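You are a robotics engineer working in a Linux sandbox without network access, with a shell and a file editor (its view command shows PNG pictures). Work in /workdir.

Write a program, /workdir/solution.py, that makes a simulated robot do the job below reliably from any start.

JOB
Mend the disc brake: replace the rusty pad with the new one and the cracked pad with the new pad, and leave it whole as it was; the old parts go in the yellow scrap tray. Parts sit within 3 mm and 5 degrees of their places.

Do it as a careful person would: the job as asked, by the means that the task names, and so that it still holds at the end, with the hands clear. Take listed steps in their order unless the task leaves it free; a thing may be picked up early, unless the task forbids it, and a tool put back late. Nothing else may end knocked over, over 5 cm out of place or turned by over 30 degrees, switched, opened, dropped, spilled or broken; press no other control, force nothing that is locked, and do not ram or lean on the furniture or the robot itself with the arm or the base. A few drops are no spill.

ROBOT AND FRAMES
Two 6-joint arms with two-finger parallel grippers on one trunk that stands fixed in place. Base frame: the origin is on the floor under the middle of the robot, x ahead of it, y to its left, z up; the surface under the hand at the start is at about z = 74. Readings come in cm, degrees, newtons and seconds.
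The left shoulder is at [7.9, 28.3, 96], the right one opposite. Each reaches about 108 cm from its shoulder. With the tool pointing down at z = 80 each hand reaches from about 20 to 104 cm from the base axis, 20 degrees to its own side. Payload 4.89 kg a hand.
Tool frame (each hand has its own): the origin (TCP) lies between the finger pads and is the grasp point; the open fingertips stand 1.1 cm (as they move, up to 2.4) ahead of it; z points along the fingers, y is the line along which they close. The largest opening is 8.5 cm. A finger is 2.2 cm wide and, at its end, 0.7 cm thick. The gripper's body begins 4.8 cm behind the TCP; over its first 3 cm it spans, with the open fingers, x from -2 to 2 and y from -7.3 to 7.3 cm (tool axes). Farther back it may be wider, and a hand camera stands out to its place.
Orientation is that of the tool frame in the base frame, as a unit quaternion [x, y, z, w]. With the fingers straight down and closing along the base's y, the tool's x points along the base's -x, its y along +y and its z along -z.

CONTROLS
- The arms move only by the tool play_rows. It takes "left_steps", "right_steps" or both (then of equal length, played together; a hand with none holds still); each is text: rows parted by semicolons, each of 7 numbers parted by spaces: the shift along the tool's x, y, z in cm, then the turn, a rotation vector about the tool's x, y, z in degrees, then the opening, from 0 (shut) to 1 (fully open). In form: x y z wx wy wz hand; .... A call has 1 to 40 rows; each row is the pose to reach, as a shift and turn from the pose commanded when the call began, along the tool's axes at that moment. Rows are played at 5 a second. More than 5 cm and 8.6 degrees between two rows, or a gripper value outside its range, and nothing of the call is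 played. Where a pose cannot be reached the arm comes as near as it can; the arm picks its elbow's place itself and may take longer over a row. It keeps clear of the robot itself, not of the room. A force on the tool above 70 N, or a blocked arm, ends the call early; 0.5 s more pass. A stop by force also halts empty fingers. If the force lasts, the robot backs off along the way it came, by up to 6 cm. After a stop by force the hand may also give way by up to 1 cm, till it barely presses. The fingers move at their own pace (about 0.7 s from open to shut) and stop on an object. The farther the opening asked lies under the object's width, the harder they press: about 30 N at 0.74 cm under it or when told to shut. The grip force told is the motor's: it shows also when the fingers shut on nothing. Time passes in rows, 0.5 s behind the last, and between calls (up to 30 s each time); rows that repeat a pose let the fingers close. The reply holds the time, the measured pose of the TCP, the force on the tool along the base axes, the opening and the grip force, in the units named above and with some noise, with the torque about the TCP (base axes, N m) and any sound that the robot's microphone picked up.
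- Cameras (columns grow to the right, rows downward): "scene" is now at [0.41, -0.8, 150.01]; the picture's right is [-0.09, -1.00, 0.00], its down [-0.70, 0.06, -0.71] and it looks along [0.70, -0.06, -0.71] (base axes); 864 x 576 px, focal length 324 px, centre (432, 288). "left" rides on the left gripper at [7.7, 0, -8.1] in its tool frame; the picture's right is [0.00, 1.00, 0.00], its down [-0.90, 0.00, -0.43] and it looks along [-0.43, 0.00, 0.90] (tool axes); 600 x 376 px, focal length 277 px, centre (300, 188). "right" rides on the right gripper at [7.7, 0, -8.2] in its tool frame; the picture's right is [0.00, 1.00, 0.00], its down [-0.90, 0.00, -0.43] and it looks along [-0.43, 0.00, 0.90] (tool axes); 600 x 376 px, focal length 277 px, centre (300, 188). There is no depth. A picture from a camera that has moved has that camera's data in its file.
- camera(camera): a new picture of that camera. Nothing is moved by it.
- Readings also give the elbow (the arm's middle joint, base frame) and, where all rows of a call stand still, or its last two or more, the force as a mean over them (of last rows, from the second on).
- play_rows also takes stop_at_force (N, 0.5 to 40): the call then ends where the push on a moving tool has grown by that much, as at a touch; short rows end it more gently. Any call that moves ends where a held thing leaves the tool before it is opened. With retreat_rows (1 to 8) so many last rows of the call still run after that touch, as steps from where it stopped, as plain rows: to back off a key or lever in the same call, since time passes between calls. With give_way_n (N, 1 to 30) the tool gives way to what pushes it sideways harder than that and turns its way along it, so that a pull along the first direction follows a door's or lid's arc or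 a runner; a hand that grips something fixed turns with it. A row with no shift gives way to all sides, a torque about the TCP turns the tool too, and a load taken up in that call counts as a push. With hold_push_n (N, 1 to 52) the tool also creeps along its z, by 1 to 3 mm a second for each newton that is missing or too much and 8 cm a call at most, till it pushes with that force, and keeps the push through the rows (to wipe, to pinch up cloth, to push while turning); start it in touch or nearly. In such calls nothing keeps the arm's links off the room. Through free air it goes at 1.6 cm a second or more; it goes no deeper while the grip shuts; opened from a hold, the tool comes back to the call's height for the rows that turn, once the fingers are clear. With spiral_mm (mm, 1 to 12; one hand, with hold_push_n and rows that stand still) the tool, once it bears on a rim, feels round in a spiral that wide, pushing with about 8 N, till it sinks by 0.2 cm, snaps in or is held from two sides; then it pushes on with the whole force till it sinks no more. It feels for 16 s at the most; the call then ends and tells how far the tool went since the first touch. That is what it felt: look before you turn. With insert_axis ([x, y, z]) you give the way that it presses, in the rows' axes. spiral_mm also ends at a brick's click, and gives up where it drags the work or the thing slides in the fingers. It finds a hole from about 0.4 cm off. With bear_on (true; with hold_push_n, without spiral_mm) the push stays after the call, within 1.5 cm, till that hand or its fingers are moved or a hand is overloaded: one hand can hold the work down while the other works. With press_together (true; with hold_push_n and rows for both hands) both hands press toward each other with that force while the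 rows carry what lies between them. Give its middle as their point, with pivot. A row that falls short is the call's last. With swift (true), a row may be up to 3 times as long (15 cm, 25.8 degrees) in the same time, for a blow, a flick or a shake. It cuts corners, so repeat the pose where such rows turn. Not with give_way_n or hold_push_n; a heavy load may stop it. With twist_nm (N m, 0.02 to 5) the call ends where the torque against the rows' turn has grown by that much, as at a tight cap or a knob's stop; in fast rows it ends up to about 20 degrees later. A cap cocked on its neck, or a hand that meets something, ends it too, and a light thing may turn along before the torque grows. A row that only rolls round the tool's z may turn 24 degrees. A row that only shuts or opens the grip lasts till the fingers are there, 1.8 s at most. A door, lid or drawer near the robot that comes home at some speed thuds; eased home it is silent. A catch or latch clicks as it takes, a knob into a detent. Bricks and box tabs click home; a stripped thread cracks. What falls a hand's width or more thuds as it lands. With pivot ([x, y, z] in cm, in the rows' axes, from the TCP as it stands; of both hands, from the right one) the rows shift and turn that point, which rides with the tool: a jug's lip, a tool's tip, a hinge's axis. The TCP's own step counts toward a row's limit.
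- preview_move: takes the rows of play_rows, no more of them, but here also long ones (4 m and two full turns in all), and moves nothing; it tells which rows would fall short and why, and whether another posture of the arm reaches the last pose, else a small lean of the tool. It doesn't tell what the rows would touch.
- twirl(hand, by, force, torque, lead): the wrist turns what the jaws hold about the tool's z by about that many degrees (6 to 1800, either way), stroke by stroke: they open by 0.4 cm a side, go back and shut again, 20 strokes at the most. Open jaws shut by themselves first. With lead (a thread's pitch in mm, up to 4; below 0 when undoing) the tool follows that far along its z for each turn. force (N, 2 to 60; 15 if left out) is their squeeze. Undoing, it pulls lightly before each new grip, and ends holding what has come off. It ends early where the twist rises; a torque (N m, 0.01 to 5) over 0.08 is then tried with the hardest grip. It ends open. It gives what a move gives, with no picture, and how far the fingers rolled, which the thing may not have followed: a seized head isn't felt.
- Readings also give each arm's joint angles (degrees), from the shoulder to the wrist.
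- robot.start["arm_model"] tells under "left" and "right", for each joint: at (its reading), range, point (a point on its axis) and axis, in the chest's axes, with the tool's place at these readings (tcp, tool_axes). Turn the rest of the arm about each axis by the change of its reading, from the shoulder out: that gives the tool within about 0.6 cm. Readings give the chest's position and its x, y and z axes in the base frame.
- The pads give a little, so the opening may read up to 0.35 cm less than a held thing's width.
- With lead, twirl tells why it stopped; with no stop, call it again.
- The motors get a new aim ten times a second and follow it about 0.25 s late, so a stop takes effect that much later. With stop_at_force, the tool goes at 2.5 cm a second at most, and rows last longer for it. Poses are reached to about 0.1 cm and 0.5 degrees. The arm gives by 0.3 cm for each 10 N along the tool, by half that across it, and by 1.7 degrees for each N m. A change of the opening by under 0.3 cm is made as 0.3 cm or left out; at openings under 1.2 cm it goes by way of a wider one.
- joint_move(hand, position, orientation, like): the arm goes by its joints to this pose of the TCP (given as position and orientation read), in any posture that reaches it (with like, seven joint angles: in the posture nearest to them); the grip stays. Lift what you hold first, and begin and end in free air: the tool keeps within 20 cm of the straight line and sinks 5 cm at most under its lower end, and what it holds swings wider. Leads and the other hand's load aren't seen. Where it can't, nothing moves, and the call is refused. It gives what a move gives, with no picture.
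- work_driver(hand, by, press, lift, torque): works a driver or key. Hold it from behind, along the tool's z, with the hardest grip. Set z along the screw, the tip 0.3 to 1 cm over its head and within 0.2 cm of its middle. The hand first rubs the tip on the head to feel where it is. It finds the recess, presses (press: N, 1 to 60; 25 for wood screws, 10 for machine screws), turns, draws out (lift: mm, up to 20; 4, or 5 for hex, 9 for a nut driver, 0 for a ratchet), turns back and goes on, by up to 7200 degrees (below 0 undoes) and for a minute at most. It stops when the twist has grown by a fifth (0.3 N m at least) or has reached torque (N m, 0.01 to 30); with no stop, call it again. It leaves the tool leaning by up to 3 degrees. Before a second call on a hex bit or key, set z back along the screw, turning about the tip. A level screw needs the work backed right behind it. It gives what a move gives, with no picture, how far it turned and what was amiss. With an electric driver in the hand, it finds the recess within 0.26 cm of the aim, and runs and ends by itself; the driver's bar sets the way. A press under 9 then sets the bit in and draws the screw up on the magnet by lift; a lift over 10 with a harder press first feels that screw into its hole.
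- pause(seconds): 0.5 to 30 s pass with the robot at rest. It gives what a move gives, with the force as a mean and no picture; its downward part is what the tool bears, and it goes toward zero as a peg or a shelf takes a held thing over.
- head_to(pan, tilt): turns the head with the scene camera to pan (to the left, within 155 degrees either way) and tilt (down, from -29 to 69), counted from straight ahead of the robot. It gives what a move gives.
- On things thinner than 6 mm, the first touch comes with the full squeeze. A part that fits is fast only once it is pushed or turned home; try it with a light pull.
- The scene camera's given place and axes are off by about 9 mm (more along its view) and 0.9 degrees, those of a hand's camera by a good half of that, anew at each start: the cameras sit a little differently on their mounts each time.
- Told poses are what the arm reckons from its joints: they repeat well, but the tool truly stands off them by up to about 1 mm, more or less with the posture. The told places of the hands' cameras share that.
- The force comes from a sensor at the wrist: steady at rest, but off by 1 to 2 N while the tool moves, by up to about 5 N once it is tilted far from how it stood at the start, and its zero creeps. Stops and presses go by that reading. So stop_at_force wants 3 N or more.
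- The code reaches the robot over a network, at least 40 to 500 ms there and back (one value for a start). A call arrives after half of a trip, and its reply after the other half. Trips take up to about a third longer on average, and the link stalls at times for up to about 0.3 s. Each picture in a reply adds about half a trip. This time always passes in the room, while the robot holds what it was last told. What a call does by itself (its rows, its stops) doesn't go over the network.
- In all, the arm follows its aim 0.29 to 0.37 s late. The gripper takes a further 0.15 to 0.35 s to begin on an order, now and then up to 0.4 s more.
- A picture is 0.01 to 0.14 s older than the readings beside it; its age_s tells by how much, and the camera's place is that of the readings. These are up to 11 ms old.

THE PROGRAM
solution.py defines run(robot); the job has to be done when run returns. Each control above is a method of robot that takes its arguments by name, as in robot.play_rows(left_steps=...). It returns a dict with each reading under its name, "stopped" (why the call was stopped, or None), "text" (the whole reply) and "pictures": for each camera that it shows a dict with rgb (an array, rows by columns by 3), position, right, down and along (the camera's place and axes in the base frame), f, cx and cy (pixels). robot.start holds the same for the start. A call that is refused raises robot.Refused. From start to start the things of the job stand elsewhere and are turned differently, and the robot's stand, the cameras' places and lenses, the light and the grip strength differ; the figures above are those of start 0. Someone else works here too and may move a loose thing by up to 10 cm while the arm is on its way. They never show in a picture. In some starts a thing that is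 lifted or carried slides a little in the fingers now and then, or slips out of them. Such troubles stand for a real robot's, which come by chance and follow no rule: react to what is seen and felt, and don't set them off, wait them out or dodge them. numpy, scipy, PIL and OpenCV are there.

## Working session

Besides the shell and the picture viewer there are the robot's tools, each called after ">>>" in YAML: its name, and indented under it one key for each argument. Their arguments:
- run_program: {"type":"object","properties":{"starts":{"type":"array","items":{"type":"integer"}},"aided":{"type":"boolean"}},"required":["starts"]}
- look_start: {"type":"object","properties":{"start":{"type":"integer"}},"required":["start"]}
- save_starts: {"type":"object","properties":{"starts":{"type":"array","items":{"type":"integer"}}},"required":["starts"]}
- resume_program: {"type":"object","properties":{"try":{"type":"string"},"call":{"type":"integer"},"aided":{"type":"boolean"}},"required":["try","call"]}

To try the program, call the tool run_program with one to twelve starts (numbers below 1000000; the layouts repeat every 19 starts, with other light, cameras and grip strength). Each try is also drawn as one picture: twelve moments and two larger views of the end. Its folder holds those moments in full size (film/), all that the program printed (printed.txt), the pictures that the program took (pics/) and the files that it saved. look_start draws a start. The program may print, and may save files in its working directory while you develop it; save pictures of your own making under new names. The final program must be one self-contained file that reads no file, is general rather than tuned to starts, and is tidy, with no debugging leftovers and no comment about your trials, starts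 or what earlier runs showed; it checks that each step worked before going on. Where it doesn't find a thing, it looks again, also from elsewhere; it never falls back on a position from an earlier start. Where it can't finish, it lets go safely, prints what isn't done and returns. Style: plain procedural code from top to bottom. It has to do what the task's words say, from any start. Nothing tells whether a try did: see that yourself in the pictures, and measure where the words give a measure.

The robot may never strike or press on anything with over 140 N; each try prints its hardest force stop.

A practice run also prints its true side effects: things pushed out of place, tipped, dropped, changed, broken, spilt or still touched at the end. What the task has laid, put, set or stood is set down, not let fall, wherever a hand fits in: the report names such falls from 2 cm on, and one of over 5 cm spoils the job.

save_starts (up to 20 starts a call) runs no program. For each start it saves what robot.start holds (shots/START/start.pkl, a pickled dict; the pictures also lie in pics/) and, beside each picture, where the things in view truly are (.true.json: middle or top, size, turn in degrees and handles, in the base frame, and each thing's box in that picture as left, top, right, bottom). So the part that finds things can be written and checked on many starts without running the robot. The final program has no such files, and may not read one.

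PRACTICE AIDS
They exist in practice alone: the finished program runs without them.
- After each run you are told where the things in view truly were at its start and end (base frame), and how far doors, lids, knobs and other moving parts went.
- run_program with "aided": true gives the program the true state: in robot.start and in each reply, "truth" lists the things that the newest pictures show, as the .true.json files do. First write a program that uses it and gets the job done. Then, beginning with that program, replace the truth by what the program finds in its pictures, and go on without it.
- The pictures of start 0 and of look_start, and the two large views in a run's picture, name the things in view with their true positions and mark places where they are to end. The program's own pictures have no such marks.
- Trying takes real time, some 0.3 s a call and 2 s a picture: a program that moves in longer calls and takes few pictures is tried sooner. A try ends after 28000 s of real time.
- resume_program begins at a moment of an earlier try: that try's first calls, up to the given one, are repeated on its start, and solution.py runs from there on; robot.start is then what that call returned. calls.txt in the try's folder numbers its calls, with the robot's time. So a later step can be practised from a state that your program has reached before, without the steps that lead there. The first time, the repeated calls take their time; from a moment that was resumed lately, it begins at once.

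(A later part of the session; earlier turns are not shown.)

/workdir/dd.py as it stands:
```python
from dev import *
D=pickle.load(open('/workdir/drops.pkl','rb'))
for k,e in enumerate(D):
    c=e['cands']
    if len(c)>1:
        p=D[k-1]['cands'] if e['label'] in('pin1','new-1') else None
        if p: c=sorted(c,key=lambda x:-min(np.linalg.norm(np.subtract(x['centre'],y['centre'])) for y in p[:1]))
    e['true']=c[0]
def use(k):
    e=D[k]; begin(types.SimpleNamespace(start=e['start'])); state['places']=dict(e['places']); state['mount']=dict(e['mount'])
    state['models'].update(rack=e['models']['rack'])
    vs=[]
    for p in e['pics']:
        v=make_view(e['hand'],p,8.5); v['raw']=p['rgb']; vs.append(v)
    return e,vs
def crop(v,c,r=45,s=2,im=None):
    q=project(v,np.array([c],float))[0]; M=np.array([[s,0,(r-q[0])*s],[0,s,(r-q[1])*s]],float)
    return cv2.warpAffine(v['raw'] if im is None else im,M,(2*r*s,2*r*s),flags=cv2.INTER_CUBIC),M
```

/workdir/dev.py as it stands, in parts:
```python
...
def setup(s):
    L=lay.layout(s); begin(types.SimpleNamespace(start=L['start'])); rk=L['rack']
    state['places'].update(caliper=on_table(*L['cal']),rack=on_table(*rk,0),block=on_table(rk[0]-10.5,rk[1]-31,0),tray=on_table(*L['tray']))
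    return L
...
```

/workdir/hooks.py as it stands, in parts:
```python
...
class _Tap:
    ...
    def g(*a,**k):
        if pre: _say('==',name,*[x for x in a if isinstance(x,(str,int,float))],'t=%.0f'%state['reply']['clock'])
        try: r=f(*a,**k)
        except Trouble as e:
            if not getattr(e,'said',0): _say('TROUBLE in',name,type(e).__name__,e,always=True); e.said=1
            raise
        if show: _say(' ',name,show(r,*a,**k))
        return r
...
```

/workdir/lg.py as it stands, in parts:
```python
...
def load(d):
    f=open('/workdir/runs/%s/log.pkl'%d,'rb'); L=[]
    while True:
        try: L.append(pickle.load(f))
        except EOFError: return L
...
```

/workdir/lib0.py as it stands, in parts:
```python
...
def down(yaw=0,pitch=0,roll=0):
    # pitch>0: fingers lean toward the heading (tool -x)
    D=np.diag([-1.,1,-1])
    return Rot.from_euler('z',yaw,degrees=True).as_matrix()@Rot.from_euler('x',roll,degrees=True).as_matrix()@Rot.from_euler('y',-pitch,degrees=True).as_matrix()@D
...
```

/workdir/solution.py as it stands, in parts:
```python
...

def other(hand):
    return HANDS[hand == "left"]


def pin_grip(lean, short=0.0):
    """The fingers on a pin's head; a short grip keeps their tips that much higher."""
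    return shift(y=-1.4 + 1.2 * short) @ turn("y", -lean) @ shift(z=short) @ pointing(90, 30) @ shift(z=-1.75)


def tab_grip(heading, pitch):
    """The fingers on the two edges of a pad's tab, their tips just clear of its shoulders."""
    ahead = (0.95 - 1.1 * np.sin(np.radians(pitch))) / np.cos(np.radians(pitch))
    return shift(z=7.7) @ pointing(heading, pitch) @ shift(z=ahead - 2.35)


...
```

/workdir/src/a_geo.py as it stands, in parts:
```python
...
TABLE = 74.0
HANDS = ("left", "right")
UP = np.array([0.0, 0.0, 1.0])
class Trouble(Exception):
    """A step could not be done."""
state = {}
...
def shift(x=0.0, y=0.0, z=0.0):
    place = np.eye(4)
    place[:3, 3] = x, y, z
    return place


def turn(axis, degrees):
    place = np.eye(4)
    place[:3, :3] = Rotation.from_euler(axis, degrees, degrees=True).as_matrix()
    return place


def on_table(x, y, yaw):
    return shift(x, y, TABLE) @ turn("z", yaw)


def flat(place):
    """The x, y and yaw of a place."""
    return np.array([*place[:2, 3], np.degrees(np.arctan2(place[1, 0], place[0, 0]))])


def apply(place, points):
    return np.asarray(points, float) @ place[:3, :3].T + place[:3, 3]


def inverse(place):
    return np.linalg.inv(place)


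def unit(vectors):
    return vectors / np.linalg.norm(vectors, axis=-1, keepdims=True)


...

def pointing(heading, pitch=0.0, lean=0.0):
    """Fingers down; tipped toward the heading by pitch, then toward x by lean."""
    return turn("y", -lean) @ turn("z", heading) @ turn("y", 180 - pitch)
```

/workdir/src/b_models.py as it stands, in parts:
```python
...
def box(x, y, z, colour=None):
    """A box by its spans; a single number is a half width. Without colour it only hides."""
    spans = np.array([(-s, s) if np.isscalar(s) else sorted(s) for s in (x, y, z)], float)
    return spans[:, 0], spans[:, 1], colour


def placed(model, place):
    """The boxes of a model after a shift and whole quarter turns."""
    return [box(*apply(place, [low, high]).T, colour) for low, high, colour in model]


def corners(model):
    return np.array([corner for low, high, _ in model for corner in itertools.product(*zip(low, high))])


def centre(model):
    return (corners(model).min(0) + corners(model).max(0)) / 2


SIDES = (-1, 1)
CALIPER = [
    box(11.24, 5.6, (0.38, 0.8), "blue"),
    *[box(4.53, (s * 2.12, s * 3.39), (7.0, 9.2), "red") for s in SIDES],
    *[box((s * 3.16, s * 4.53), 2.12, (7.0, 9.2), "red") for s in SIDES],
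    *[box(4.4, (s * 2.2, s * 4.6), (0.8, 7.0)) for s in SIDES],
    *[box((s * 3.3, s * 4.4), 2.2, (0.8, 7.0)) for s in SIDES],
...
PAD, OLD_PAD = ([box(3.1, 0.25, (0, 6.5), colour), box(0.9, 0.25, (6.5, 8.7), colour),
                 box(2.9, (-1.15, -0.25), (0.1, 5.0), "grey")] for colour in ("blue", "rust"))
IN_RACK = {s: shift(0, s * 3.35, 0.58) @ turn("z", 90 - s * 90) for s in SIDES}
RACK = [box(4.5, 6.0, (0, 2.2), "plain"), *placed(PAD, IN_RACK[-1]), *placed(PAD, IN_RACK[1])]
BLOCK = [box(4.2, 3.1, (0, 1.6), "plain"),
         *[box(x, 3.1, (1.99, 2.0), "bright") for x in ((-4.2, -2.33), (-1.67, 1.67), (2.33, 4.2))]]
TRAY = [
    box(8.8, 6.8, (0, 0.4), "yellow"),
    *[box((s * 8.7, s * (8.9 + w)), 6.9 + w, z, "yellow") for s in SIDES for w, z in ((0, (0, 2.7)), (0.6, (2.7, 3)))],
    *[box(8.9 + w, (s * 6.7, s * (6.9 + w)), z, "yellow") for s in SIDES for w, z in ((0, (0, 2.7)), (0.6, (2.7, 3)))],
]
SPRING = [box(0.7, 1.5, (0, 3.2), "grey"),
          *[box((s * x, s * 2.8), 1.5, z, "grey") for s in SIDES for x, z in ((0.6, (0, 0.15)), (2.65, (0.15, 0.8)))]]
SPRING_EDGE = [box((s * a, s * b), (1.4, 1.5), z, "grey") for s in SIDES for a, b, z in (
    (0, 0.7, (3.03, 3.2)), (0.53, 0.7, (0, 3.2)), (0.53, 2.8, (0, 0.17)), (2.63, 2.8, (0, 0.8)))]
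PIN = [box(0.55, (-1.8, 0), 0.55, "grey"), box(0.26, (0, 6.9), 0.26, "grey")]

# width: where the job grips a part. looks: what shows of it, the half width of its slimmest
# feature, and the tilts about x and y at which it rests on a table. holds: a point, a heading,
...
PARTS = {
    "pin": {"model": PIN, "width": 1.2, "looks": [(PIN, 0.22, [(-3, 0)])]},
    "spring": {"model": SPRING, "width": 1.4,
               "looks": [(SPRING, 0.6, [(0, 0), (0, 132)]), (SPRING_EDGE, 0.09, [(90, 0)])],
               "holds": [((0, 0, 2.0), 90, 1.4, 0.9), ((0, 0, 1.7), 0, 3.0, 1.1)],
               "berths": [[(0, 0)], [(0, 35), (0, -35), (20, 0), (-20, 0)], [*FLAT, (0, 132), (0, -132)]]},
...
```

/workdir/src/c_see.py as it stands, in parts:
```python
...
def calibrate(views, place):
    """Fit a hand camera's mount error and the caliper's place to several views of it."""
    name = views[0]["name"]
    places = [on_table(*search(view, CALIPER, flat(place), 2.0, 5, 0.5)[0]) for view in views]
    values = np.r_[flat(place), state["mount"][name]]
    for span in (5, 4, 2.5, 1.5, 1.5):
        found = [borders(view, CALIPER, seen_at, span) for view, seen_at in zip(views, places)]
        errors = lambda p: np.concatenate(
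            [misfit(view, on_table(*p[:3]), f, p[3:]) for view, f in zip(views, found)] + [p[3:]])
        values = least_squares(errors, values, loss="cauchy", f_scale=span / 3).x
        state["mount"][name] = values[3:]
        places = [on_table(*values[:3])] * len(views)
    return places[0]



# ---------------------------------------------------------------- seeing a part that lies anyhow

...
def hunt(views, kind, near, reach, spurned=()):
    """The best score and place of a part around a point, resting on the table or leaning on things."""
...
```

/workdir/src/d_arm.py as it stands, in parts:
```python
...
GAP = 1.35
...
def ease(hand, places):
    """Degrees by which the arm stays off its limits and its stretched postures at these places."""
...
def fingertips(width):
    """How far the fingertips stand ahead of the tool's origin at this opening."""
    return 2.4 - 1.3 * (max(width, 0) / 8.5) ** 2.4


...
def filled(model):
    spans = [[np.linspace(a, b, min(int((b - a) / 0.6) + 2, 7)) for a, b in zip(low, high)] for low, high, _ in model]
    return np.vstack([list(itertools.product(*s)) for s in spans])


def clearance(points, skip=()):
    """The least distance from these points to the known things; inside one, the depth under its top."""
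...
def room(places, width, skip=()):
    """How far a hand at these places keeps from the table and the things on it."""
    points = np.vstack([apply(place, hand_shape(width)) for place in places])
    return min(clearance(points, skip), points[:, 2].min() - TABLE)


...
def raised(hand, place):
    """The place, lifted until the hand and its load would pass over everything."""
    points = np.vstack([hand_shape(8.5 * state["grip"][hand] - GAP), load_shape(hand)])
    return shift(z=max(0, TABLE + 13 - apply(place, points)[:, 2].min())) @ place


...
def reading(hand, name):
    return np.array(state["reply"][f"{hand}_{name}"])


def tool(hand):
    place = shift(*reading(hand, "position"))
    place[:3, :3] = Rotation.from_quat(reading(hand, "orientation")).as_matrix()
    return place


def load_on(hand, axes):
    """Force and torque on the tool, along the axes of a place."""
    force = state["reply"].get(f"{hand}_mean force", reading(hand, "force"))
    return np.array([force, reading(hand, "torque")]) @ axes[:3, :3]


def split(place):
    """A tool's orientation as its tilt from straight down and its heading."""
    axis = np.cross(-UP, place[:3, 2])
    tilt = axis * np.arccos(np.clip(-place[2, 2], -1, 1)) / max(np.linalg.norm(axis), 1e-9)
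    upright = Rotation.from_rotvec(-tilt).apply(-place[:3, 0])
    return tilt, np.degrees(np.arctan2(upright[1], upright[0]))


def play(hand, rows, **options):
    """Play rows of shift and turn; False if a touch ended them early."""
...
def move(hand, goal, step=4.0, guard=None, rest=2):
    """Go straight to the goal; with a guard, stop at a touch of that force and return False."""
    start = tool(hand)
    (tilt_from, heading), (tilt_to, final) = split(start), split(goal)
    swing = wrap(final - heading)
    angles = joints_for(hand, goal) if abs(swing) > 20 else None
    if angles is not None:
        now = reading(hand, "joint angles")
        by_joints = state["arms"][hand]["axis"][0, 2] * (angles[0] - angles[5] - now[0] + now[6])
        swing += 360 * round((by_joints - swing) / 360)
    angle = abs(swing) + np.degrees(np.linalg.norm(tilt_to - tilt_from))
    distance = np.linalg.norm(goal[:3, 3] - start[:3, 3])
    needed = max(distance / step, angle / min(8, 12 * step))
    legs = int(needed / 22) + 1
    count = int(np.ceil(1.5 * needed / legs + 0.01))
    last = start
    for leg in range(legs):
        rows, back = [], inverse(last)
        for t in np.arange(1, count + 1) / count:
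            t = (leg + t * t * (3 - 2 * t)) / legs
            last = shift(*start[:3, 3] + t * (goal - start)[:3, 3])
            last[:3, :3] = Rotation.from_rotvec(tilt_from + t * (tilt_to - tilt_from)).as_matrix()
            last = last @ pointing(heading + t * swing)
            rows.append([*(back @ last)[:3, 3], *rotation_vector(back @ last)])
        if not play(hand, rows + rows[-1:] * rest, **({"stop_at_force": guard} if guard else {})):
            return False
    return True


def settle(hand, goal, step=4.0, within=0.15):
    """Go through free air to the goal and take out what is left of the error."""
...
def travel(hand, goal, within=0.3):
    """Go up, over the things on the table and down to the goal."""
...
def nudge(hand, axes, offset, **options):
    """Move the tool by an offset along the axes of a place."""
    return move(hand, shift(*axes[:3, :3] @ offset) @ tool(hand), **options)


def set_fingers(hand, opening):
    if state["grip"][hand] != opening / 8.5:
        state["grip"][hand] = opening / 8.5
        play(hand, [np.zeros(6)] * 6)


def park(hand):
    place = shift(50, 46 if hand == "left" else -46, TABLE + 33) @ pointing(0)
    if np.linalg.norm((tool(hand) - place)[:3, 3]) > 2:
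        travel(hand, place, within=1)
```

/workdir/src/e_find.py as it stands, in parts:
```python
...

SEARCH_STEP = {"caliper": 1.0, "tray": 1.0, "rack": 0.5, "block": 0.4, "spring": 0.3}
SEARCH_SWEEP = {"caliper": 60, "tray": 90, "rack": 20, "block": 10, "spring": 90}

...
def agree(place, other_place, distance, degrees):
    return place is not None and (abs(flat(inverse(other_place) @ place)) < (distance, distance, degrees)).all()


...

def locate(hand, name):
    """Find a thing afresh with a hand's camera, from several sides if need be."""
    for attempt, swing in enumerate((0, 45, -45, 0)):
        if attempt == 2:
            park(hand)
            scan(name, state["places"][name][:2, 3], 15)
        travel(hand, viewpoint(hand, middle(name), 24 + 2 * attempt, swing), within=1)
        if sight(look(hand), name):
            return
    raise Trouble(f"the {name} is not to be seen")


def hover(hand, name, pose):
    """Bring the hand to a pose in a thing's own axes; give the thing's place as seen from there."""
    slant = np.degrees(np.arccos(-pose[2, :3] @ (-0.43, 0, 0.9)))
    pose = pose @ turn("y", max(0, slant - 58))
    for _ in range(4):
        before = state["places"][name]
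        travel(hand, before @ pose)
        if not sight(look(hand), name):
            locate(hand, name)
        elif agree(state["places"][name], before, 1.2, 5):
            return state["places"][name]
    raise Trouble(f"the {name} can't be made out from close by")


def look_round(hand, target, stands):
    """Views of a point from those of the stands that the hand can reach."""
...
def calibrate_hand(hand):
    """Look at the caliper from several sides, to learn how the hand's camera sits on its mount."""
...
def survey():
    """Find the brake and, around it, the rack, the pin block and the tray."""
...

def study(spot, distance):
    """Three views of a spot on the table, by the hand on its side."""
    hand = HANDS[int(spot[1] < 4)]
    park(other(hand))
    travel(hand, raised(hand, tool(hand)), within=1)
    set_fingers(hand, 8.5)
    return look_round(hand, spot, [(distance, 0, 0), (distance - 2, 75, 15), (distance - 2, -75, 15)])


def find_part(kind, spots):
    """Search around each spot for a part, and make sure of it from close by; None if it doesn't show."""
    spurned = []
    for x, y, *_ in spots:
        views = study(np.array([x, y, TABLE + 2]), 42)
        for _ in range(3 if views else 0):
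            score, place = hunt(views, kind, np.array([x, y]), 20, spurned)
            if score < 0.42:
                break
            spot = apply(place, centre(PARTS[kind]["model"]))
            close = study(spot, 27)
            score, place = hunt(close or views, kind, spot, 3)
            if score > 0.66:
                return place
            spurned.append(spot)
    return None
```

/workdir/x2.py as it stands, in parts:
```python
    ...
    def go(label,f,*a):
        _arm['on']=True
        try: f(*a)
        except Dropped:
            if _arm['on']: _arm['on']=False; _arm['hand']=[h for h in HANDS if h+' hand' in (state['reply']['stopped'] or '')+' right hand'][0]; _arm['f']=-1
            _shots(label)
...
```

```bash
cd /workdir; cat > t17.py <<'X'
import dd,sys
from dd import *
KIND={'old':'old pad','new':'new pad','spr':'spring','pin':'pin'}
if len(sys.argv)>2: exec(sys.argv[2])
kinds=sys.argv[1].split(','); out={}; ok=0; n=0
F=pickle.load(open('good.pkl','rb'))
for k in range(len(D)):
    if D[k]['label'][:3] not in kinds and str(k) not in kinds or D[k]['true']['centre'][2]<70: continue
    e,vs=use(k); kind=KIND[e['label'][:3]]; t=time.time()
    state['models']['rack']=[(l,h,'grey' if c=='dark' else c) for l,h,c in state['models']['rack']]
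    if kind=='new pad': state['models']['caliper']=CALIPER[:-1]
    for j in range(k):
        if D[j]['run']==e['run'] and j in F: state['places'][j]=F[j]; state['models'][j]=PARTS[KIND[D[j]['label'][:3]]]['model']
    s,p=hunt(vs,kind,e['at'],20); c=apply(p,centre(PARTS[kind]['model'])); t=time.time()-t
    ax=p[:3,1] if kind=='pin' else p[:3,2]; tilt=np.degrees(np.arccos(np.clip(ax[2],-1,1))); err=np.linalg.norm(c-e['true']['centre'])
    dt=abs(tilt-e['true']['tilt']) if kind!='pin' else abs(abs(tilt-90)-abs(e['true']['tilt']-90))
    good=err<.8 and dt<12; ok+=good; n+=1
    s2=hunt(vs,kind,e['at'],20,[np.array(e['true']['centre'])]+([apply(F[k],(0,y,0)) for y in (-1,6)] if k in F and kind=='pin' else []))[0]
    print(k,e['label'],'%.2f false %.2f err %.2f tilt %.0f/%.0f dist %.0f %.0fs'%(s,s2,err,tilt,e['true']['tilt'],np.linalg.norm(e['at'][:2]-e['true']['centre'][:2]),t),'' if good else 'BAD',flush=True); out[k]=p
print(ok,'of',n); pickle.dump(out,open('found_%s.pkl'%kinds[0],'wb'))
X
export OMP_NUM_THREADS=1 OPENBLAS_NUM_THREADS=1; (python t17.py spr,old > o1.txt 2>&1 &  python t17.py new,pin > o2.txt 2>&1; wait); cat o1.txt o2.txt
```

```text
3 old1 0.90 false 0.71 err 0.11 tilt 95/90 dist 16 4s 
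4 old-1 0.98 false 0.54 err 0.19 tilt 70/74 dist 5 4s 
9 spring 0.74 false 0.52 err 0.10 tilt 90/90 dist 3 9s 
10 old1 0.94 false 0.58 err 0.25 tilt 86/86 dist 4 4s 
11 old-1 0.68 false 0.58 err 1.70 tilt 93/113 dist 18 4s BAD
16 spring 0.70 false 0.70 err 22.81 tilt 118/0 dist 15 10s BAD
18 old-1 1.05 false 0.66 err 0.10 tilt 91/90 dist 7 4s 
23 spring 0.81 false 0.72 err 0.33 tilt 45/50 dist 8 9s 
26 spring 0.98 false 0.71 err 0.07 tilt 90/90 dist 4 9s 
27 old1 0.93 false 0.62 err 0.23 tilt 73/74 dist 5 4s 
28 old-1 0.91 false 0.51 err 0.06 tilt 75/77 dist 7 4s 
33 spring 0.94 false 0.68 err 0.24 tilt 0/0 dist 13 9s 
34 old1 0.75 false 0.49 err 0.04 tilt 91/90 dist 7 4s 
35 old-1 0.83 false 0.41 err 0.16 tilt 82/84 dist 5 4s 
40 spring 0.74 false 0.55 err 0.16 tilt 132/132 dist 3 9s 
41 old1 0.85 false 0.54 err 0.23 tilt 72/73 dist 5 4s 
42 old-1 0.59 false 0.50 err 0.19 tilt 103/106 dist 4 4s 
47 spring 1.02 false 0.46 err 0.06 tilt 0/0 dist 5 9s 
48 old1 0.85 false 0.52 err 0.27 tilt 95/98 dist 16 4s 
49 old-1 0.39 false 0.43 err 10.27 tilt 42/0 dist 0 4s BAD
54 spring 1.06 false 0.52 err 0.10 tilt 132/132 dist 9 8s 
55 old1 0.87 false 0.49 err 0.22 tilt 72/74 dist 5 4s 
56 old-1 0.73 false 0.49 err 0.34 tilt 77/78 dist 6 4s 
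62 old1 0.83 false 0.46 err 0.23 tilt 67/67 dist 12 4s 
63 old-1 0.78 false 0.51 err 0.71 tilt 95/90 dist 14 4s 
22 of 25
0 pin-1 1.10 false 0.59 err 0.12 tilt 93/87 dist 11 4s 
1 pin1 1.21 false 0.62 err 0.20 tilt 66/113 dist 4 4s 
5 new1 1.04 false 0.67 err 0.12 tilt 42/41 dist 4 4s 
6 new-1 1.24 false 0.93 err 0.10 tilt 57/57 dist 0 4s 
7 pin-1 1.27 false 0.77 err 0.07 tilt 93/87 dist 7 4s 
8 pin1 1.07 false 0.92 err 0.37 tilt 95/87 dist 9 4s 
12 new1 0.83 false 0.60 err 0.10 tilt 44/45 dist 7 5s 
13 new-1 0.99 false 0.55 err 0.36 tilt 103/104 dist 14 5s 
14 pin-1 0.95 false 0.54 err 0.45 tilt 102/83 dist 9 4s 
15 pin1 1.00 false 0.66 err 0.15 tilt 93/87 dist 14 4s 
19 new1 0.67 false 0.59 err 0.04 tilt 90/90 dist 15 4s 
20 new-1 1.18 false 0.88 err 0.11 tilt 34/33 dist 2 4s 
21 pin-1 0.77 false 0.77 err 39.13 tilt 49/87 dist 27 4s BAD
22 pin1 1.02 false 0.73 err 0.07 tilt 93/87 dist 6 4s 
24 pin-1 1.02 false 0.69 err 0.40 tilt 113/72 dist 7 4s 
25 pin1 1.23 false 0.54 err 0.12 tilt 93/87 dist 2 4s 
29 new1 0.69 false 0.61 err 0.17 tilt 90/90 dist 14 4s 
30 new-1 1.17 false 0.75 err 0.18 tilt 18/18 dist 2 4s 
31 pin-1 1.00 false 0.57 err 0.46 tilt 97/87 dist 12 4s 
32 pin1 1.08 false 0.63 err 0.20 tilt 93/87 dist 16 4s 
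36 new1 0.63 false 0.56 err 25.27 tilt 80/107 dist 16 4s BAD
37 new-1 0.71 false 0.70 err 1.44 tilt 65/90 dist 14 4s BAD
38 pin-1 1.11 false 0.67 err 0.27 tilt 85/94 dist 7 4s 
39 pin1 0.95 false 0.67 err 0.30 tilt 93/87 dist 23 4s 
43 new1 0.71 false 0.50 err 0.09 tilt 90/90 dist 14 4s 
44 new-1 1.19 false 0.67 err 0.21 tilt 56/57 dist 4 4s 
45 pin-1 1.05 false 0.81 err 0.32 tilt 83/95 dist 9 4s 
46 pin1 1.07 false 0.89 err 0.16 tilt 93/87 dist 8 3s 
50 new1 1.22 false 0.68 err 0.08 tilt 1/0 dist 1 4s 
51 new-1 0.96 false 0.54 err 0.13 tilt 0/0 dist 9 4s 
52 pin-1 1.16 false 0.50 err 0.09 tilt 93/87 dist 7 3s 
53 pin1 1.14 false 1.12 err 4.48 tilt 94/110 dist 8 4s BAD
57 new1 0.99 false 0.56 err 0.07 tilt 19/19 dist 5 4s 
58 new-1 1.24 false 0.71 err 0.12 tilt 56/57 dist 3 4s 
59 pin-1 1.22 false 0.97 err 0.20 tilt 93/87 dist 9 4s 
60 pin1 0.94 false 0.82 err 0.25 tilt 98/87 dist 14 4s 
64 new1 0.86 false 0.71 err 0.20 tilt 57/55 dist 6 4s 
65 new-1 1.11 false 0.62 err 0.15 tilt 86/87 dist 5 4s 
34 of 38
```

```bash
cd /workdir; python - <<'X'
import re
def sub(f,a,b,n=1):
    s=open(f).read(); assert s.count(a)>=1,(f,a); 
    if n==1: assert s.count(a)==1,(f,a,s.count(a))
    open(f,'w').write(s.replace(a,b))
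# ---- models
f='src/b_models.py'; s=open(f).read()
s=s.replace('''RACK = [box(4.5, 6.0, (0, 2.2), "plain"), *placed(PAD, IN_RACK[-1]), *placed(PAD, IN_RACK[1])]''','''RACK = [box(4.5, 6.0, (0, 2.2), "plain")]''')
s=s[:s.index('# width: where')]+'''HOLDERS = {"rack": (RACK, PAD), "block": (BLOCK, [(low, high, None) for low, high, _ in PIN])}
PAD_SEAT = {s: shift(0, s * 1.83, 2.8) @ turn("z", 90 - s * 90) for s in SIDES}
PIN_SEAT = {s: shift(s * 2.0, -3.4, 8.4) for s in SIDES}
SPRING_SEAT = shift(z=7.78)

# width: where the job grips the part.
# looks: what shows of it, the half width of its slimmest feature, the tilts about x and y at which it rests.
# holds: ways to pick it up, each a place whose y the fingers close along, a width and a depth.
# berths: tilts about x and y to set it down at, the best group first.
FLAT = [(90, 0), (-90, 0)]
PAD_HOLDS = [(shift(z=4.2) @ turn("z", 90), 6.2, 0.8), (shift(z=7.7) @ turn("z", 90), 1.8, 0.9),
             *[(shift(s * 2.3, 0, 3.25) @ turn("x", 90), 6.5, 0.8) for s in SIDES], (shift(0, -0.45, 3.6), 1.4, 0.5)]
PARTS = {
    "pin": {"model": PIN, "seats": PIN_SEAT, "width": 1.2, "looks": [(PIN, 0.22, [(-3, 0)])]},
    "spring": {"model": SPRING, "seats": {0: SPRING_SEAT}, "width": 1.4,
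               "looks": [(SPRING, 0.6, [(0, 0), (0, 132)]), (SPRING_EDGE, 0.09, [(90, 0)])],
               "holds": [(shift(z=2.0) @ turn("z", 90), 1.4, 0.9), (shift(z=1.7), 3.0, 1.1)],
               "berths": [[(0, 0)], [(0, 35), (0, -35), (20, 0), (-20, 0)], [*FLAT, (0, 132), (0, -132)]]},
    "old pad": {"model": OLD_PAD, "seats": PAD_SEAT, "width": 1.8, "looks": [(OLD_PAD, 1, FLAT)],
                "holds": PAD_HOLDS, "berths": [FLAT, [(60, 0), (-60, 0), (120, 0), (-120, 0)]]},
    "new pad": {"model": PAD, "seats": PAD_SEAT, "width": 1.8, "looks": [(PAD, 1, [*FLAT, (0, 0)])],
                "holds": PAD_HOLDS, "berths": [[(0, 0)], FLAT]},
}


'''
open(f,'w').write(s)
sub('src/a_geo.py','''def pointing(heading''','''def apart(place, other_place):
    return np.linalg.norm((place - other_place)[:3, 3])


def slant(place):
    """The angle between a tool's fingers and straight down."""
    return np.degrees(np.arccos(np.clip(-place[2, 2], -1, 1)))


def pointing(heading''')
# ---- arm
f='src/d_arm.py'
sub(f,"tilt = axis * np.arccos(np.clip(-place[2, 2], -1, 1)) / max","tilt = axis * np.radians(slant(place)) / max")
sub(f,"distance = np.linalg.norm(goal[:3, 3] - start[:3, 3])\n    needed = max(distance / step,","needed = max(apart(goal, start) / step,")
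sub(f,"if np.linalg.norm((tool(hand) - place)[:3, 3]) > 2:","if apart(tool(hand), place) > 2:")
sub(f,'''def park(hand):''','''def other(hand):
    return HANDS[hand == "left"]


def call_on(hand, opening):
    """Park the other hand, lift this one clear and set its fingers."""
    park(other(hand))
    high = raised(hand, tool(hand))
    if apart(high, tool(hand)) > 0.3:
        move(hand, high, step=2, rest=0)
    set_fingers(hand, opening)


def park(hand):''')
s=open(f).read()
i=s.index('def other(hand)'); j=s.index('def park(hand)')
s=s[:i]+s[j:].rstrip()+'\n\n\n'+s[i:j]
open(f,'w').write(s)
# ---- find
f='src/e_find.py'
sub(f,'''"block": 0.4, "spring": 0.3}''','''"block": 0.4, "spring": 0.3, "new pad": 0.4}''')
sub(f,'''"block": 10, "spring": 90}''','''"block": 10, "spring": 90, "new pad": 180}''')
sub(f,'''    slant = np.degrees(np.arccos(-pose[2, :3] @ (-0.43, 0, 0.9)))
    pose = pose @ turn("y", max(0, slant - 58))''','''    pose = pose @ turn("y", max(0, slant(pose @ turn("y", -25.5)) - 58))''')
s=open(f).read()
s=s[:s.index('def study(')].rstrip()
s=s.replace('''            locate(hand, name)
        park(hand)''','''            locate(hand, name)
        park(hand)
    state["bench"] = state["places"]["rack"]''')
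s+='''


def study(spot, distance):
    """Three views of a spot on the table, by the hand on its side."""
    hand = HANDS[int(spot[1] < 4)]
    call_on(hand, 8.5)
    return look_round(hand, spot, [(distance, 0, 0), (distance - 2, 75, 15), (distance - 2, -75, 15)])


def candidates(kind):
    """Scores and places for a stray part, seen from close by: first where it was lost, then all over the table."""
    lost = np.r_[state["astray"][:2], TABLE + 2]
    views, spurned = study(lost, 27), []
    if views:
        yield hunt(views, kind, lost, 7)
    grid = apply(state["bench"], [(x, y, 2) for x in (-12, 12) for y in (14, -10, -34, -58)])
    for near in [lost, *sorted(grid, key=lambda spot: np.linalg.norm(spot - lost))]:
        views = study(near, 42)
        for _ in range(2 if views else 0):
            score, place = hunt(views, kind, near, 20, spurned)
            if score < 0.45:
                break
            spurned.append(apply(place, centre(PARTS[kind]["model"])))
            yield hunt(study(spurned[-1], 27) or views, kind, spurned[-1], 3)


def find_part(kind, guess=None):
    """The place of a stray part: the first sure one, else a guess from touch or the likeliest; None if there is none."""
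    best = (0.6, None) if guess is None else (0.75, guess)
    for candidate in candidates(kind):
        best = max(best, candidate, key=lambda entry: entry[0])
        if best[0] > 0.8:
            break
    return best[1]


'''
open(f,'w').write(s)
s=open('src/c_see.py').read().replace('return places[0]\n\n\n\n','return places[0]\n\n\n').rstrip()+'\n\n\n'; open('src/c_see.py','w').write(s)
X
cat > src/f_skills.py <<'X'
# ---------------------------------------------------------------- handling

GIVE = 0.014


def pin_grip(lean, short=0.0):
    """The fingers on a pin's head; a short grip keeps their tips that much higher."""
    return shift(y=-1.4 + 1.2 * short) @ turn("y", -lean) @ shift(z=short) @ pointing(90, 30) @ shift(z=-1.75)


def tab_grip(heading, pitch):
    """The fingers on the two edges of a pad's tab, their tips just clear of its shoulders."""
    ahead = (0.95 - 1.1 * np.sin(np.radians(pitch))) / np.cos(np.radians(pitch))
    return shift(z=7.7) @ pointing(heading, pitch) @ shift(z=ahead - 2.35)


def hump_grip(heading, pitch):
    return shift(z=2.72) @ pointing(heading, pitch) @ shift(z=-1.35)


def restock(thing, seats):
    """Note which seats of the rack or the block hold a part, and let its model show them."""
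    empty, part = HOLDERS[thing]
    state["stock"][thing] = seats
    state["models"][thing] = empty + [piece for seat in seats for piece in placed(part, seat)]


def close_on(hand, kind, place, grip, lead, width):
    """Go in from a lead and grip the part at a place; give the unloaded force reading, or None on a miss."""
    goal = place @ grip
    settle(hand, shift(*lead) @ goal, step=1.5)
    touched = not move(hand, goal, step=0.5, guard=6, rest=4)
    if apart(tool(hand), goal) < 0.6:
        if touched:
            nudge(hand, np.eye(4), 0.2 * unit(lead), step=0.3, rest=4)
        zero = load_on(hand, np.eye(4))
        set_fingers(hand, 0)
        if abs(reading(hand, "opening") - width) < max(0.25, width / 8):
            state["held"][hand] = {"kind": kind, "at": inverse(grip), "short": 0}
            return zero
        set_fingers(hand, width + GAP)
    move(hand, shift(*lead) @ goal, step=1)
    return None


def grasp(hand, thing, seat, grip, kind, lookout=(0, 0, 7), lead=(0, 0, 3)):
    """Grip a part in its seat in a thing, by way of a lookout and a lead; give the unloaded force reading."""
    width = PARTS[kind]["width"]
    for _ in range(3):
        set_fingers(hand, width + GAP)
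        place = hover(hand, thing, shift(*lookout) @ seat @ grip)
        zero = close_on(hand, kind, place @ seat, grip, place[:3, :3] @ lead, width)
        if zero is not None:
            return zero
    raise Trouble(f"the {kind} can't be gripped")


def take(hand, thing, seat, grip, kind, lookout=(0, 0, 7)):
    """Grip a part where it is kept. Gripped or not, it counts as astray from then on."""
    state["astray"] = (state["places"][thing] @ seat)[:3, 3]
    try:
        return grasp(hand, thing, seat, grip, kind, lookout)
    finally:
        if thing in HOLDERS:
            restock(thing, [kept for kept in state["stock"][thing] if kept is not seat])
        else:
            del state["places"][thing]


def felt(hand, axes, zero):
    """Force and torque on the tool beyond an earlier reading, along the axes of a place."""
    return load_on(hand, axes) - zero @ axes[:3, :3]


def release(hand, back=4.0):
    """Open the fingers and draw them off along their length."""
    state["held"][hand] = None
    set_fingers(hand, min(reading(hand, "opening") + GAP, 8.5))
    nudge(hand, tool(hand), (0, 0, -back), step=1, rest=0)


def lift_out(hand, zero, height):
    """Draw the gripped part straight up, giving way to what pushes it sideways; let go of it if it is stuck."""
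    kind, top = state["held"][hand]["kind"], tool(hand)[2, 3] + height
    for _ in range(4):
        force = felt(hand, np.eye(4), zero)[0]
        if force[2] < -18:
            break
        nudge(hand, np.eye(4), GIVE * force * (1, 1, 0), step=0.3)
        if nudge(hand, np.eye(4), (top - tool(hand)[2, 3]) * UP, step=0.5, guard=12):
            return
    nudge(hand, np.eye(4), 2 * GIVE * felt(hand, np.eye(4), zero)[0], step=0.3)
    release(hand)
    raise Trouble(f"the {kind} is stuck")


def lower(hand, goal, spare=1.2):
    """Lower the hand until it or its load bears; give how far above the goal that was."""
    settle(hand, shift(z=spare) @ goal)
    move(hand, shift(z=-0.8) @ goal, step=0.15, guard=3, rest=0)
    return tool(hand)[2, 3] - goal[2, 3]


def held_at(hand, seat):
    """Where the held part is, along the axes of a seat."""
    return (inverse(seat) @ tool(hand) @ state["held"][hand]["at"])[:3, 3]


def carry_to(hand, place, **options):
    return move(hand, place @ inverse(state["held"][hand]["at"]), **options)


def enter(hand, place, rim, steps):
    """Feel the held part into an opening whose rim it meets this high over a place.

    Where it bears on the rim, the torque tells on which side, and it goes on by steps in x, y and yaw.
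    Gives the place over which it went in and the unloaded force reading.
    """
    grip = inverse(state["held"][hand]["at"])
    height = lambda: held_at(hand, place)[2]
    start = min(height(), rim + 1.3)
    for _ in range(16):
        settle(hand, place @ shift(z=start) @ grip, within=0.25)
        zero = load_on(hand, np.eye(4))
        carry_to(hand, place @ shift(z=rim - 0.85), step=0.2, guard=4, rest=3)
        for _ in range(9):
            force, torque = felt(hand, place, zero)
            if height() < rim - 0.65:
                return place, zero
            if force[2] > 3.5:
                break
            carry_to(hand, place @ shift(z=height() - 0.2), step=0.15, rest=4)
        torque = 100 * torque + np.cross(grip[:3, 3], force)
        x, y = np.array([-torque[1], torque[0]]) / max(force[2], 1)
        away = -np.sign([x, y, x * y if abs(x) > 1 else 0]) * steps
        place, start = place @ shift(*away[:2]) @ turn("z", away[2]), height() + 0.5
    raise Trouble(f"the {state['held'][hand]['kind']} doesn't go in")


def feel_top(kind, side):
    """Feel with the shut fingertips how far a part's top stands above where it belongs in the caliper."""
    caliper = state["places"]["caliper"]
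    top = PARTS[kind]["seats"][side] @ shift(z=corners(PARTS[kind]["model"])[:, 2].max())
    poses = [top @ shift(z=0.01 * pitch) @ pointing(heading, pitch) @ shift(z=-2.4)
             for pitch in (0, 15, 30) for heading in (90, -90)]
    ways = itertools.product(sorted(HANDS, key=lambda hand: apart(tool(hand), caliper)), poses)
    hand, pose = choose((((hand, pose), hand, [caliper @ shift(z=z) @ pose for z in (0, 7)], 1) for hand, pose in ways),
                        f"feel for the {kind}")
    call_on(hand, 0)
    height = lower(hand, hover(hand, "caliper", shift(z=7) @ pose) @ pose, spare=7)
    nudge(hand, np.eye(4), 3 * UP, step=1, rest=0)
    return height


def free_spots():
    """Spots on the table in front of the rack with nothing near them."""
    spots = (state["bench"] @ shift(x, y) for y in (0, 6, -6, 12, -12, -18) for x in (-13, -16))
    return [spot for spot in spots if clearance(apply(spot, filled([box(3, 1.5, (0, 3))]))) > 3]


def steady(side, against):
    """Hold the caliper down beside a pin with the left hand, leaning against the way the pin will go."""
    if state["steadied"] == (side, against):
        return
    park("right")
    poses = (shift(3.75 * side, 0.8, 9.25) @ pointing(-90, pitch, lean) @ shift(-1.1, 0, -2.4)
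             for lean in (15, 25, 35) for pitch in (20, 32))
    pose = choose(((pose, "left", [state["places"]["caliper"] @ pose], 1) for pose in poses), "steady the caliper")
    ease_off()
    set_fingers("left", 0)
    for _ in range(3):
        caliper = hover("left", "caliper", shift(z=8) @ pose)
        goal = caliper @ pose
        settle("left", shift(z=3) @ goal)
        zero = load_on("left", np.eye(4))
        if not move("left", shift(z=-0.8) @ goal, step=0.4, guard=5, rest=0) and tool("left")[2, 3] < goal[2, 3] + 0.8:
            state["steadied"] = (side, against)
            press = {"hold_push_n": 48, "bear_on": True, "insert_axis": list(-goal[2, :3])}
            play("left", [np.zeros(6)] * 10, **press)
            sideways = (felt("left", caliper, zero)[0] - (0, 6 * against, 0)) * (1, 1, 0)
            play("left", [np.r_[0.025 * sideways @ pose[:3, :3], 0, 0, 0]] * 8, **press)
            return
    raise Trouble("the caliper can't be steadied")


def ease_off():
    if state["steadied"]:
        state["steadied"] = None
        nudge("left", np.eye(4), 4 * UP, step=0.5, rest=0)


def let_caliper_go():
    ease_off()
    park("left")


def clear_hands():
    park("right")
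    let_caliper_go()


# ---------------------------------------------------------------- the pins

PIN_LOOKOUT = (0, -5, 14)
HOLE_SEARCH = [(0, 0), (0, -0.25), (0, 0.25), (0, -0.5), (0.2, 0), (-0.2, 0), (0, 0.5), (0, -0.75), (0, 0.75), (0, 1)]


def pin_lean(side):
    """How far the right hand leans so as to reach along a pin's whole stroke."""
    def options():
        seat = state["places"]["caliper"] @ PIN_SEAT[side]
        for lean in (20, 28, 36):
            stroke = [seat @ shift(*at) @ pin_grip(lean) for at in ((0, 0, 0), (0, -9, 0), PIN_LOOKOUT)]
            yield lean, "right", stroke, room(stroke, 1.2, ["caliper"])
    return choose(options(), "work the pin")


def groove(side):
    """A seat for a pin in the block, with its head at the end that has room, and the grip's lean and shortness."""
    def options():
        for short, yaw, lean in itertools.product((0, 0.3, 0.55), (0, 180), (15, 22, 6)):
            way = np.cos(np.radians(yaw))
            seat = turn("z", yaw) @ shift(2.0 * side * way, -3.4, 1.9)
            pose = state["places"]["block"] @ seat @ pin_grip(lean * way, short)
            gap = room([shift(z=0.3) @ pose], 1.2, ["block"]) + 0.2
            yield (seat, lean * way, short), "right", [pose, shift(z=9) @ pose], gap
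    return choose(options(), "lay the pin down")


def follow(axes, advance, zero):
    """Move the pin along its hole by a short step, giving way to the side forces."""
    force = felt("right", axes, zero)[0]
    nudge("right", axes, (GIVE * force[0], advance, GIVE * force[2]), step=0.25, rest=3)


def pull_pin(side, out=0.0):
    """Draw out a pin that stands this far out of its seat."""
    steady(side, -1)
    grip = pin_grip(pin_lean(side))
    zero = grasp("right", "caliper", PIN_SEAT[side] @ shift(y=-out), grip, "pin", PIN_LOOKOUT, (0, -3, 0))
    seat = state["places"]["caliper"] @ PIN_SEAT[side]
    for _ in range(30):
        offset = held_at("right", seat)
        if offset[1] < -8.2:
            return
        if offset[1] > -4.5:
            state["hole"][side] = offset * (1, 0, 1)
        follow(seat, -0.15 if offset[1] > -0.1 else -0.5 if offset[1] > -5 else -1.2, zero)
    raise Trouble("the pin doesn't come out")


def lay_pin(side):
    seat, lean, short = state["grooves"][side] = groove(side)
    if seat[0, 0] < 0:
        let_caliper_go()
    grip = pin_grip(lean, state["held"]["right"]["short"])
    state["held"]["right"]["at"] = inverse(grip)
    goal = hover("right", "block", shift(z=9) @ seat @ grip) @ seat @ grip
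    height = lower("right", goal, spare=1.6)
    release("right")
    if not -0.6 < height < 0.6 + short:
        raise Trouble("the pin misses its groove")
    restock("block", state["stock"]["block"] + [seat])


def take_pin(side):
    seat, lean, short = state["grooves"][side]
    if seat[0, 0] < 0:
        let_caliper_go()
    else:
        steady(side, 1)
    take("right", "block", seat, pin_grip(lean, short), "pin", (0, 0, 9))
    state["held"]["right"]["short"] = short
    nudge("right", np.eye(4), 1.5 * UP, step=0.5, rest=0)


def push_pin(side):
    """Feed the held pin through the caliper, both pads and over the spring."""
    steady(side, 1)
    state["snapped"] = False
    grip = pin_grip(pin_lean(side), state["held"]["right"]["short"])
    state["held"]["right"]["at"] = inverse(grip)
    caliper = hover("right", "caliper", shift(*PIN_LOOKOUT) @ PIN_SEAT[side] @ grip)
    seat = caliper @ PIN_SEAT[side] @ shift(*state["hole"][side])
    carry_to("right", seat @ shift(0, -8.5, 3), rest=0)
    to_go = lambda: -held_at("right", seat)[1]
    for x, z in HOLE_SEARCH:
        settle("right", seat @ shift(x, -7.6, z) @ grip)
        zero = load_on("right", np.eye(4))
        for _ in range(40):
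            follow(seat, min(0.4, to_go()), zero)
            push = -felt("right", seat, zero)[0, 1]
            missed = push > 7 if to_go() > 4.6 else to_go() < 2 and push < 3
            if missed or to_go() < 0.5 or push > 0.5 * reading("right", "finger_force"):
                break
        if not missed and to_go() < 3.8:
            return
        nudge("right", seat, (0, to_go() - 7.6, 0), step=0.4)
    raise Trouble("the pin doesn't find its hole")


def press_pin(side):
    """Push the pin home with the shut fingertips, and check how deep it sits."""
    seat = state["places"]["caliper"] @ PIN_SEAT[side] @ shift(*state["hole"][side])
    pose = shift(y=-1.8) @ pointing(90, 30, pin_lean(side)) @ shift(1.1, 0, -2.4)
    out = lambda: -(inverse(seat) @ tool("right") @ inverse(pose))[1, 3]
    opening = PARTS["pin"]["width"] + GAP
    state["held"]["right"] = None
    set_fingers("right", opening)
    move("right", seat @ shift(y=-out() - 3.6) @ pose, step=1)
    set_fingers("right", 0)
    if reading("right", "opening") > 0.4:
        set_fingers("right", opening)
        nudge("right", seat, (0, -2, 0), step=1)
        set_fingers("right", 0)
    zero = load_on("right", np.eye(4))
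    move("right", seat @ pose, step=0.4, guard=4)
    for _ in range(24):
        if -felt("right", seat, zero)[0, 1] > (16 if state["snapped"] else 38) or out() < -1.2:
            break
        nudge("right", seat, (0, 0.35, 0), step=0.2, rest=3)
    home = state["snapped"] or abs(out()) < 0.2
    state["astray"] = apply(seat, (0, -max(out(), 0), 0))
    nudge("right", seat, (0, -4, 0), step=1, rest=0)
    if not home:
        raise Trouble("the pin doesn't go home")


def remove_pin(side):
    pull_pin(side)
    lay_pin(side)


def refit_pin(side):
    take_pin(side)
    push_pin(side)
    press_pin(side)


# ---------------------------------------------------------------- the spring and the pads

def fitting_grips(kind, side):
    """The hands and grips with which the spring or a new pad goes into the caliper."""
    for hand in HANDS:
        if kind == "spring":
            for pitch, heading in itertools.product((0, 8, 15), (-90, 90) if hand == "left" else (90, -90)):
                yield hand, hump_grip(heading, pitch)
        else:
            for pitch, heading in itertools.product((15, 25, 35, 45), (-90 * side, 90 * side)):
                yield hand, tab_grip(heading, pitch)


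def plan_fit(kind, side):
    """The hand, the thing and seat to take the spring or a new pad from, and the grip."""
    def options():
        width, goal = PARTS[kind]["width"], state["places"]["caliper"] @ PARTS[kind]["seats"][side]
        sources = [(kind, np.eye(4))] if kind in state["places"] else [
            ("rack", seat) for seat in sorted(state["stock"]["rack"], key=lambda seat: -side * seat[1, 3])]
        for (thing, seat), (hand, grip) in itertools.product(sources, fitting_grips(kind, side)):
            taken, fitted = state["places"][thing] @ seat @ grip, goal @ grip
            poses = [shift(z=z) @ pose for pose in (taken, fitted) for z in (0, 8 if kind == "spring" else 11)]
            yield (hand, thing, seat, grip), hand, poses, min(room([taken], width, [thing]), room([fitted], width, ["caliper"]))
    return choose(options(), f"bring the {kind} to the caliper")


def plan_spring():
    """The hand, the grip and a free spot on the table for the spring."""
    def options():
        seat = state["places"]["caliper"] @ SPRING_SEAT
        for hand, grip in fitting_grips("spring", 0):
            for spot in free_spots() if ease(hand, [seat @ grip]) > 6 else ():
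                poses = [shift(z=z) @ place @ grip for place in (seat, spot) for z in (0, 8)]
                yield (hand, grip, spot), hand, poses, room([spot @ grip], 1.4)
    return choose(options(), "take the spring out")


def remove_spring(_):
    clear_hands()
    hand, grip, spot = plan_spring()
    lift_out(hand, grasp(hand, "caliper", SPRING_SEAT, grip, "spring"), 4.5)
    travel(hand, shift(z=3) @ spot @ grip)
    height = lower(hand, spot @ grip)
    release(hand)
    if abs(height) > 0.6:
        raise Trouble("the spring doesn't stand on the table as it should")
    state["places"]["spring"] = spot


def refit_spring(side):
    hand, thing, kept, grip = plan_fit("spring", side)
    park(other(hand))
    lift_out(hand, take(hand, thing, kept, grip, "spring"), 1)
    seat = hover(hand, "caliper", shift(z=8) @ SPRING_SEAT @ grip) @ SPRING_SEAT
    place, _ = enter(hand, seat, 3.7, (0, 0.1, 0))
    place, _ = enter(hand, place, 1.52, (0, 0.06, 0.7))
    carry_to(hand, place @ shift(z=-0.6), step=0.2, guard=5, rest=0)
    release(hand, 5)
    if abs(feel_top("spring", side)) > 0.6:
        raise Trouble("the spring doesn't sit in its seat")


def laid_in_tray(quarter, spot, heading, tilt):
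    """A pad that leans on its lower edge in the tray, falling toward the heading of its grip."""
    edge = shift(y=-0.25) if heading > 0 else shift(y=-1.15) @ turn("z", 180)
    return turn("z", 90 * quarter) @ shift(spot * (3.3 if quarter % 2 else 3.9), -4.4, 0.4) @ turn("x", -tilt) @ edge


def plan_scrap(side):
    """The hand, the grip, the way to lay an old pad in the tray and its tilt on the way down."""
    seat, tray = state["places"]["caliper"] @ PAD_SEAT[side], state["places"]["tray"]

    def options(spots):
        grips = [(hand, heading, tab_grip(heading, pitch))
                 for hand in HANDS[::-1] for pitch in (25, 15, 35, 45) for heading in (90, -90)]
        taken = [[shift(z=z) @ seat @ grip for z in (0, 10)] for _, _, grip in grips]
        usable = [(*entry, poses) for entry, poses in zip(grips, taken) if ease(entry[0], poses) > 6]
        for tilt, (hand, heading, grip, poses), (quarter, spot) in itertools.product((30, 55, 68), usable, spots):
            way = (quarter, spot, heading)
            laid = [tray @ shift(z=z) @ laid_in_tray(*way, t) @ grip for z, t in ((13, tilt), (0, tilt), (0, 72))]
            yield (hand, grip, way, tilt), hand, laid + poses, min(room(laid, 1.8) + 0.2, room(poses, 1.8, ["caliper"]))

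    spots = list(itertools.product((0, 2, 1, 3), SIDES))
    if "old pad" in state["places"]:
        mid = shift(*centre(OLD_PAD))
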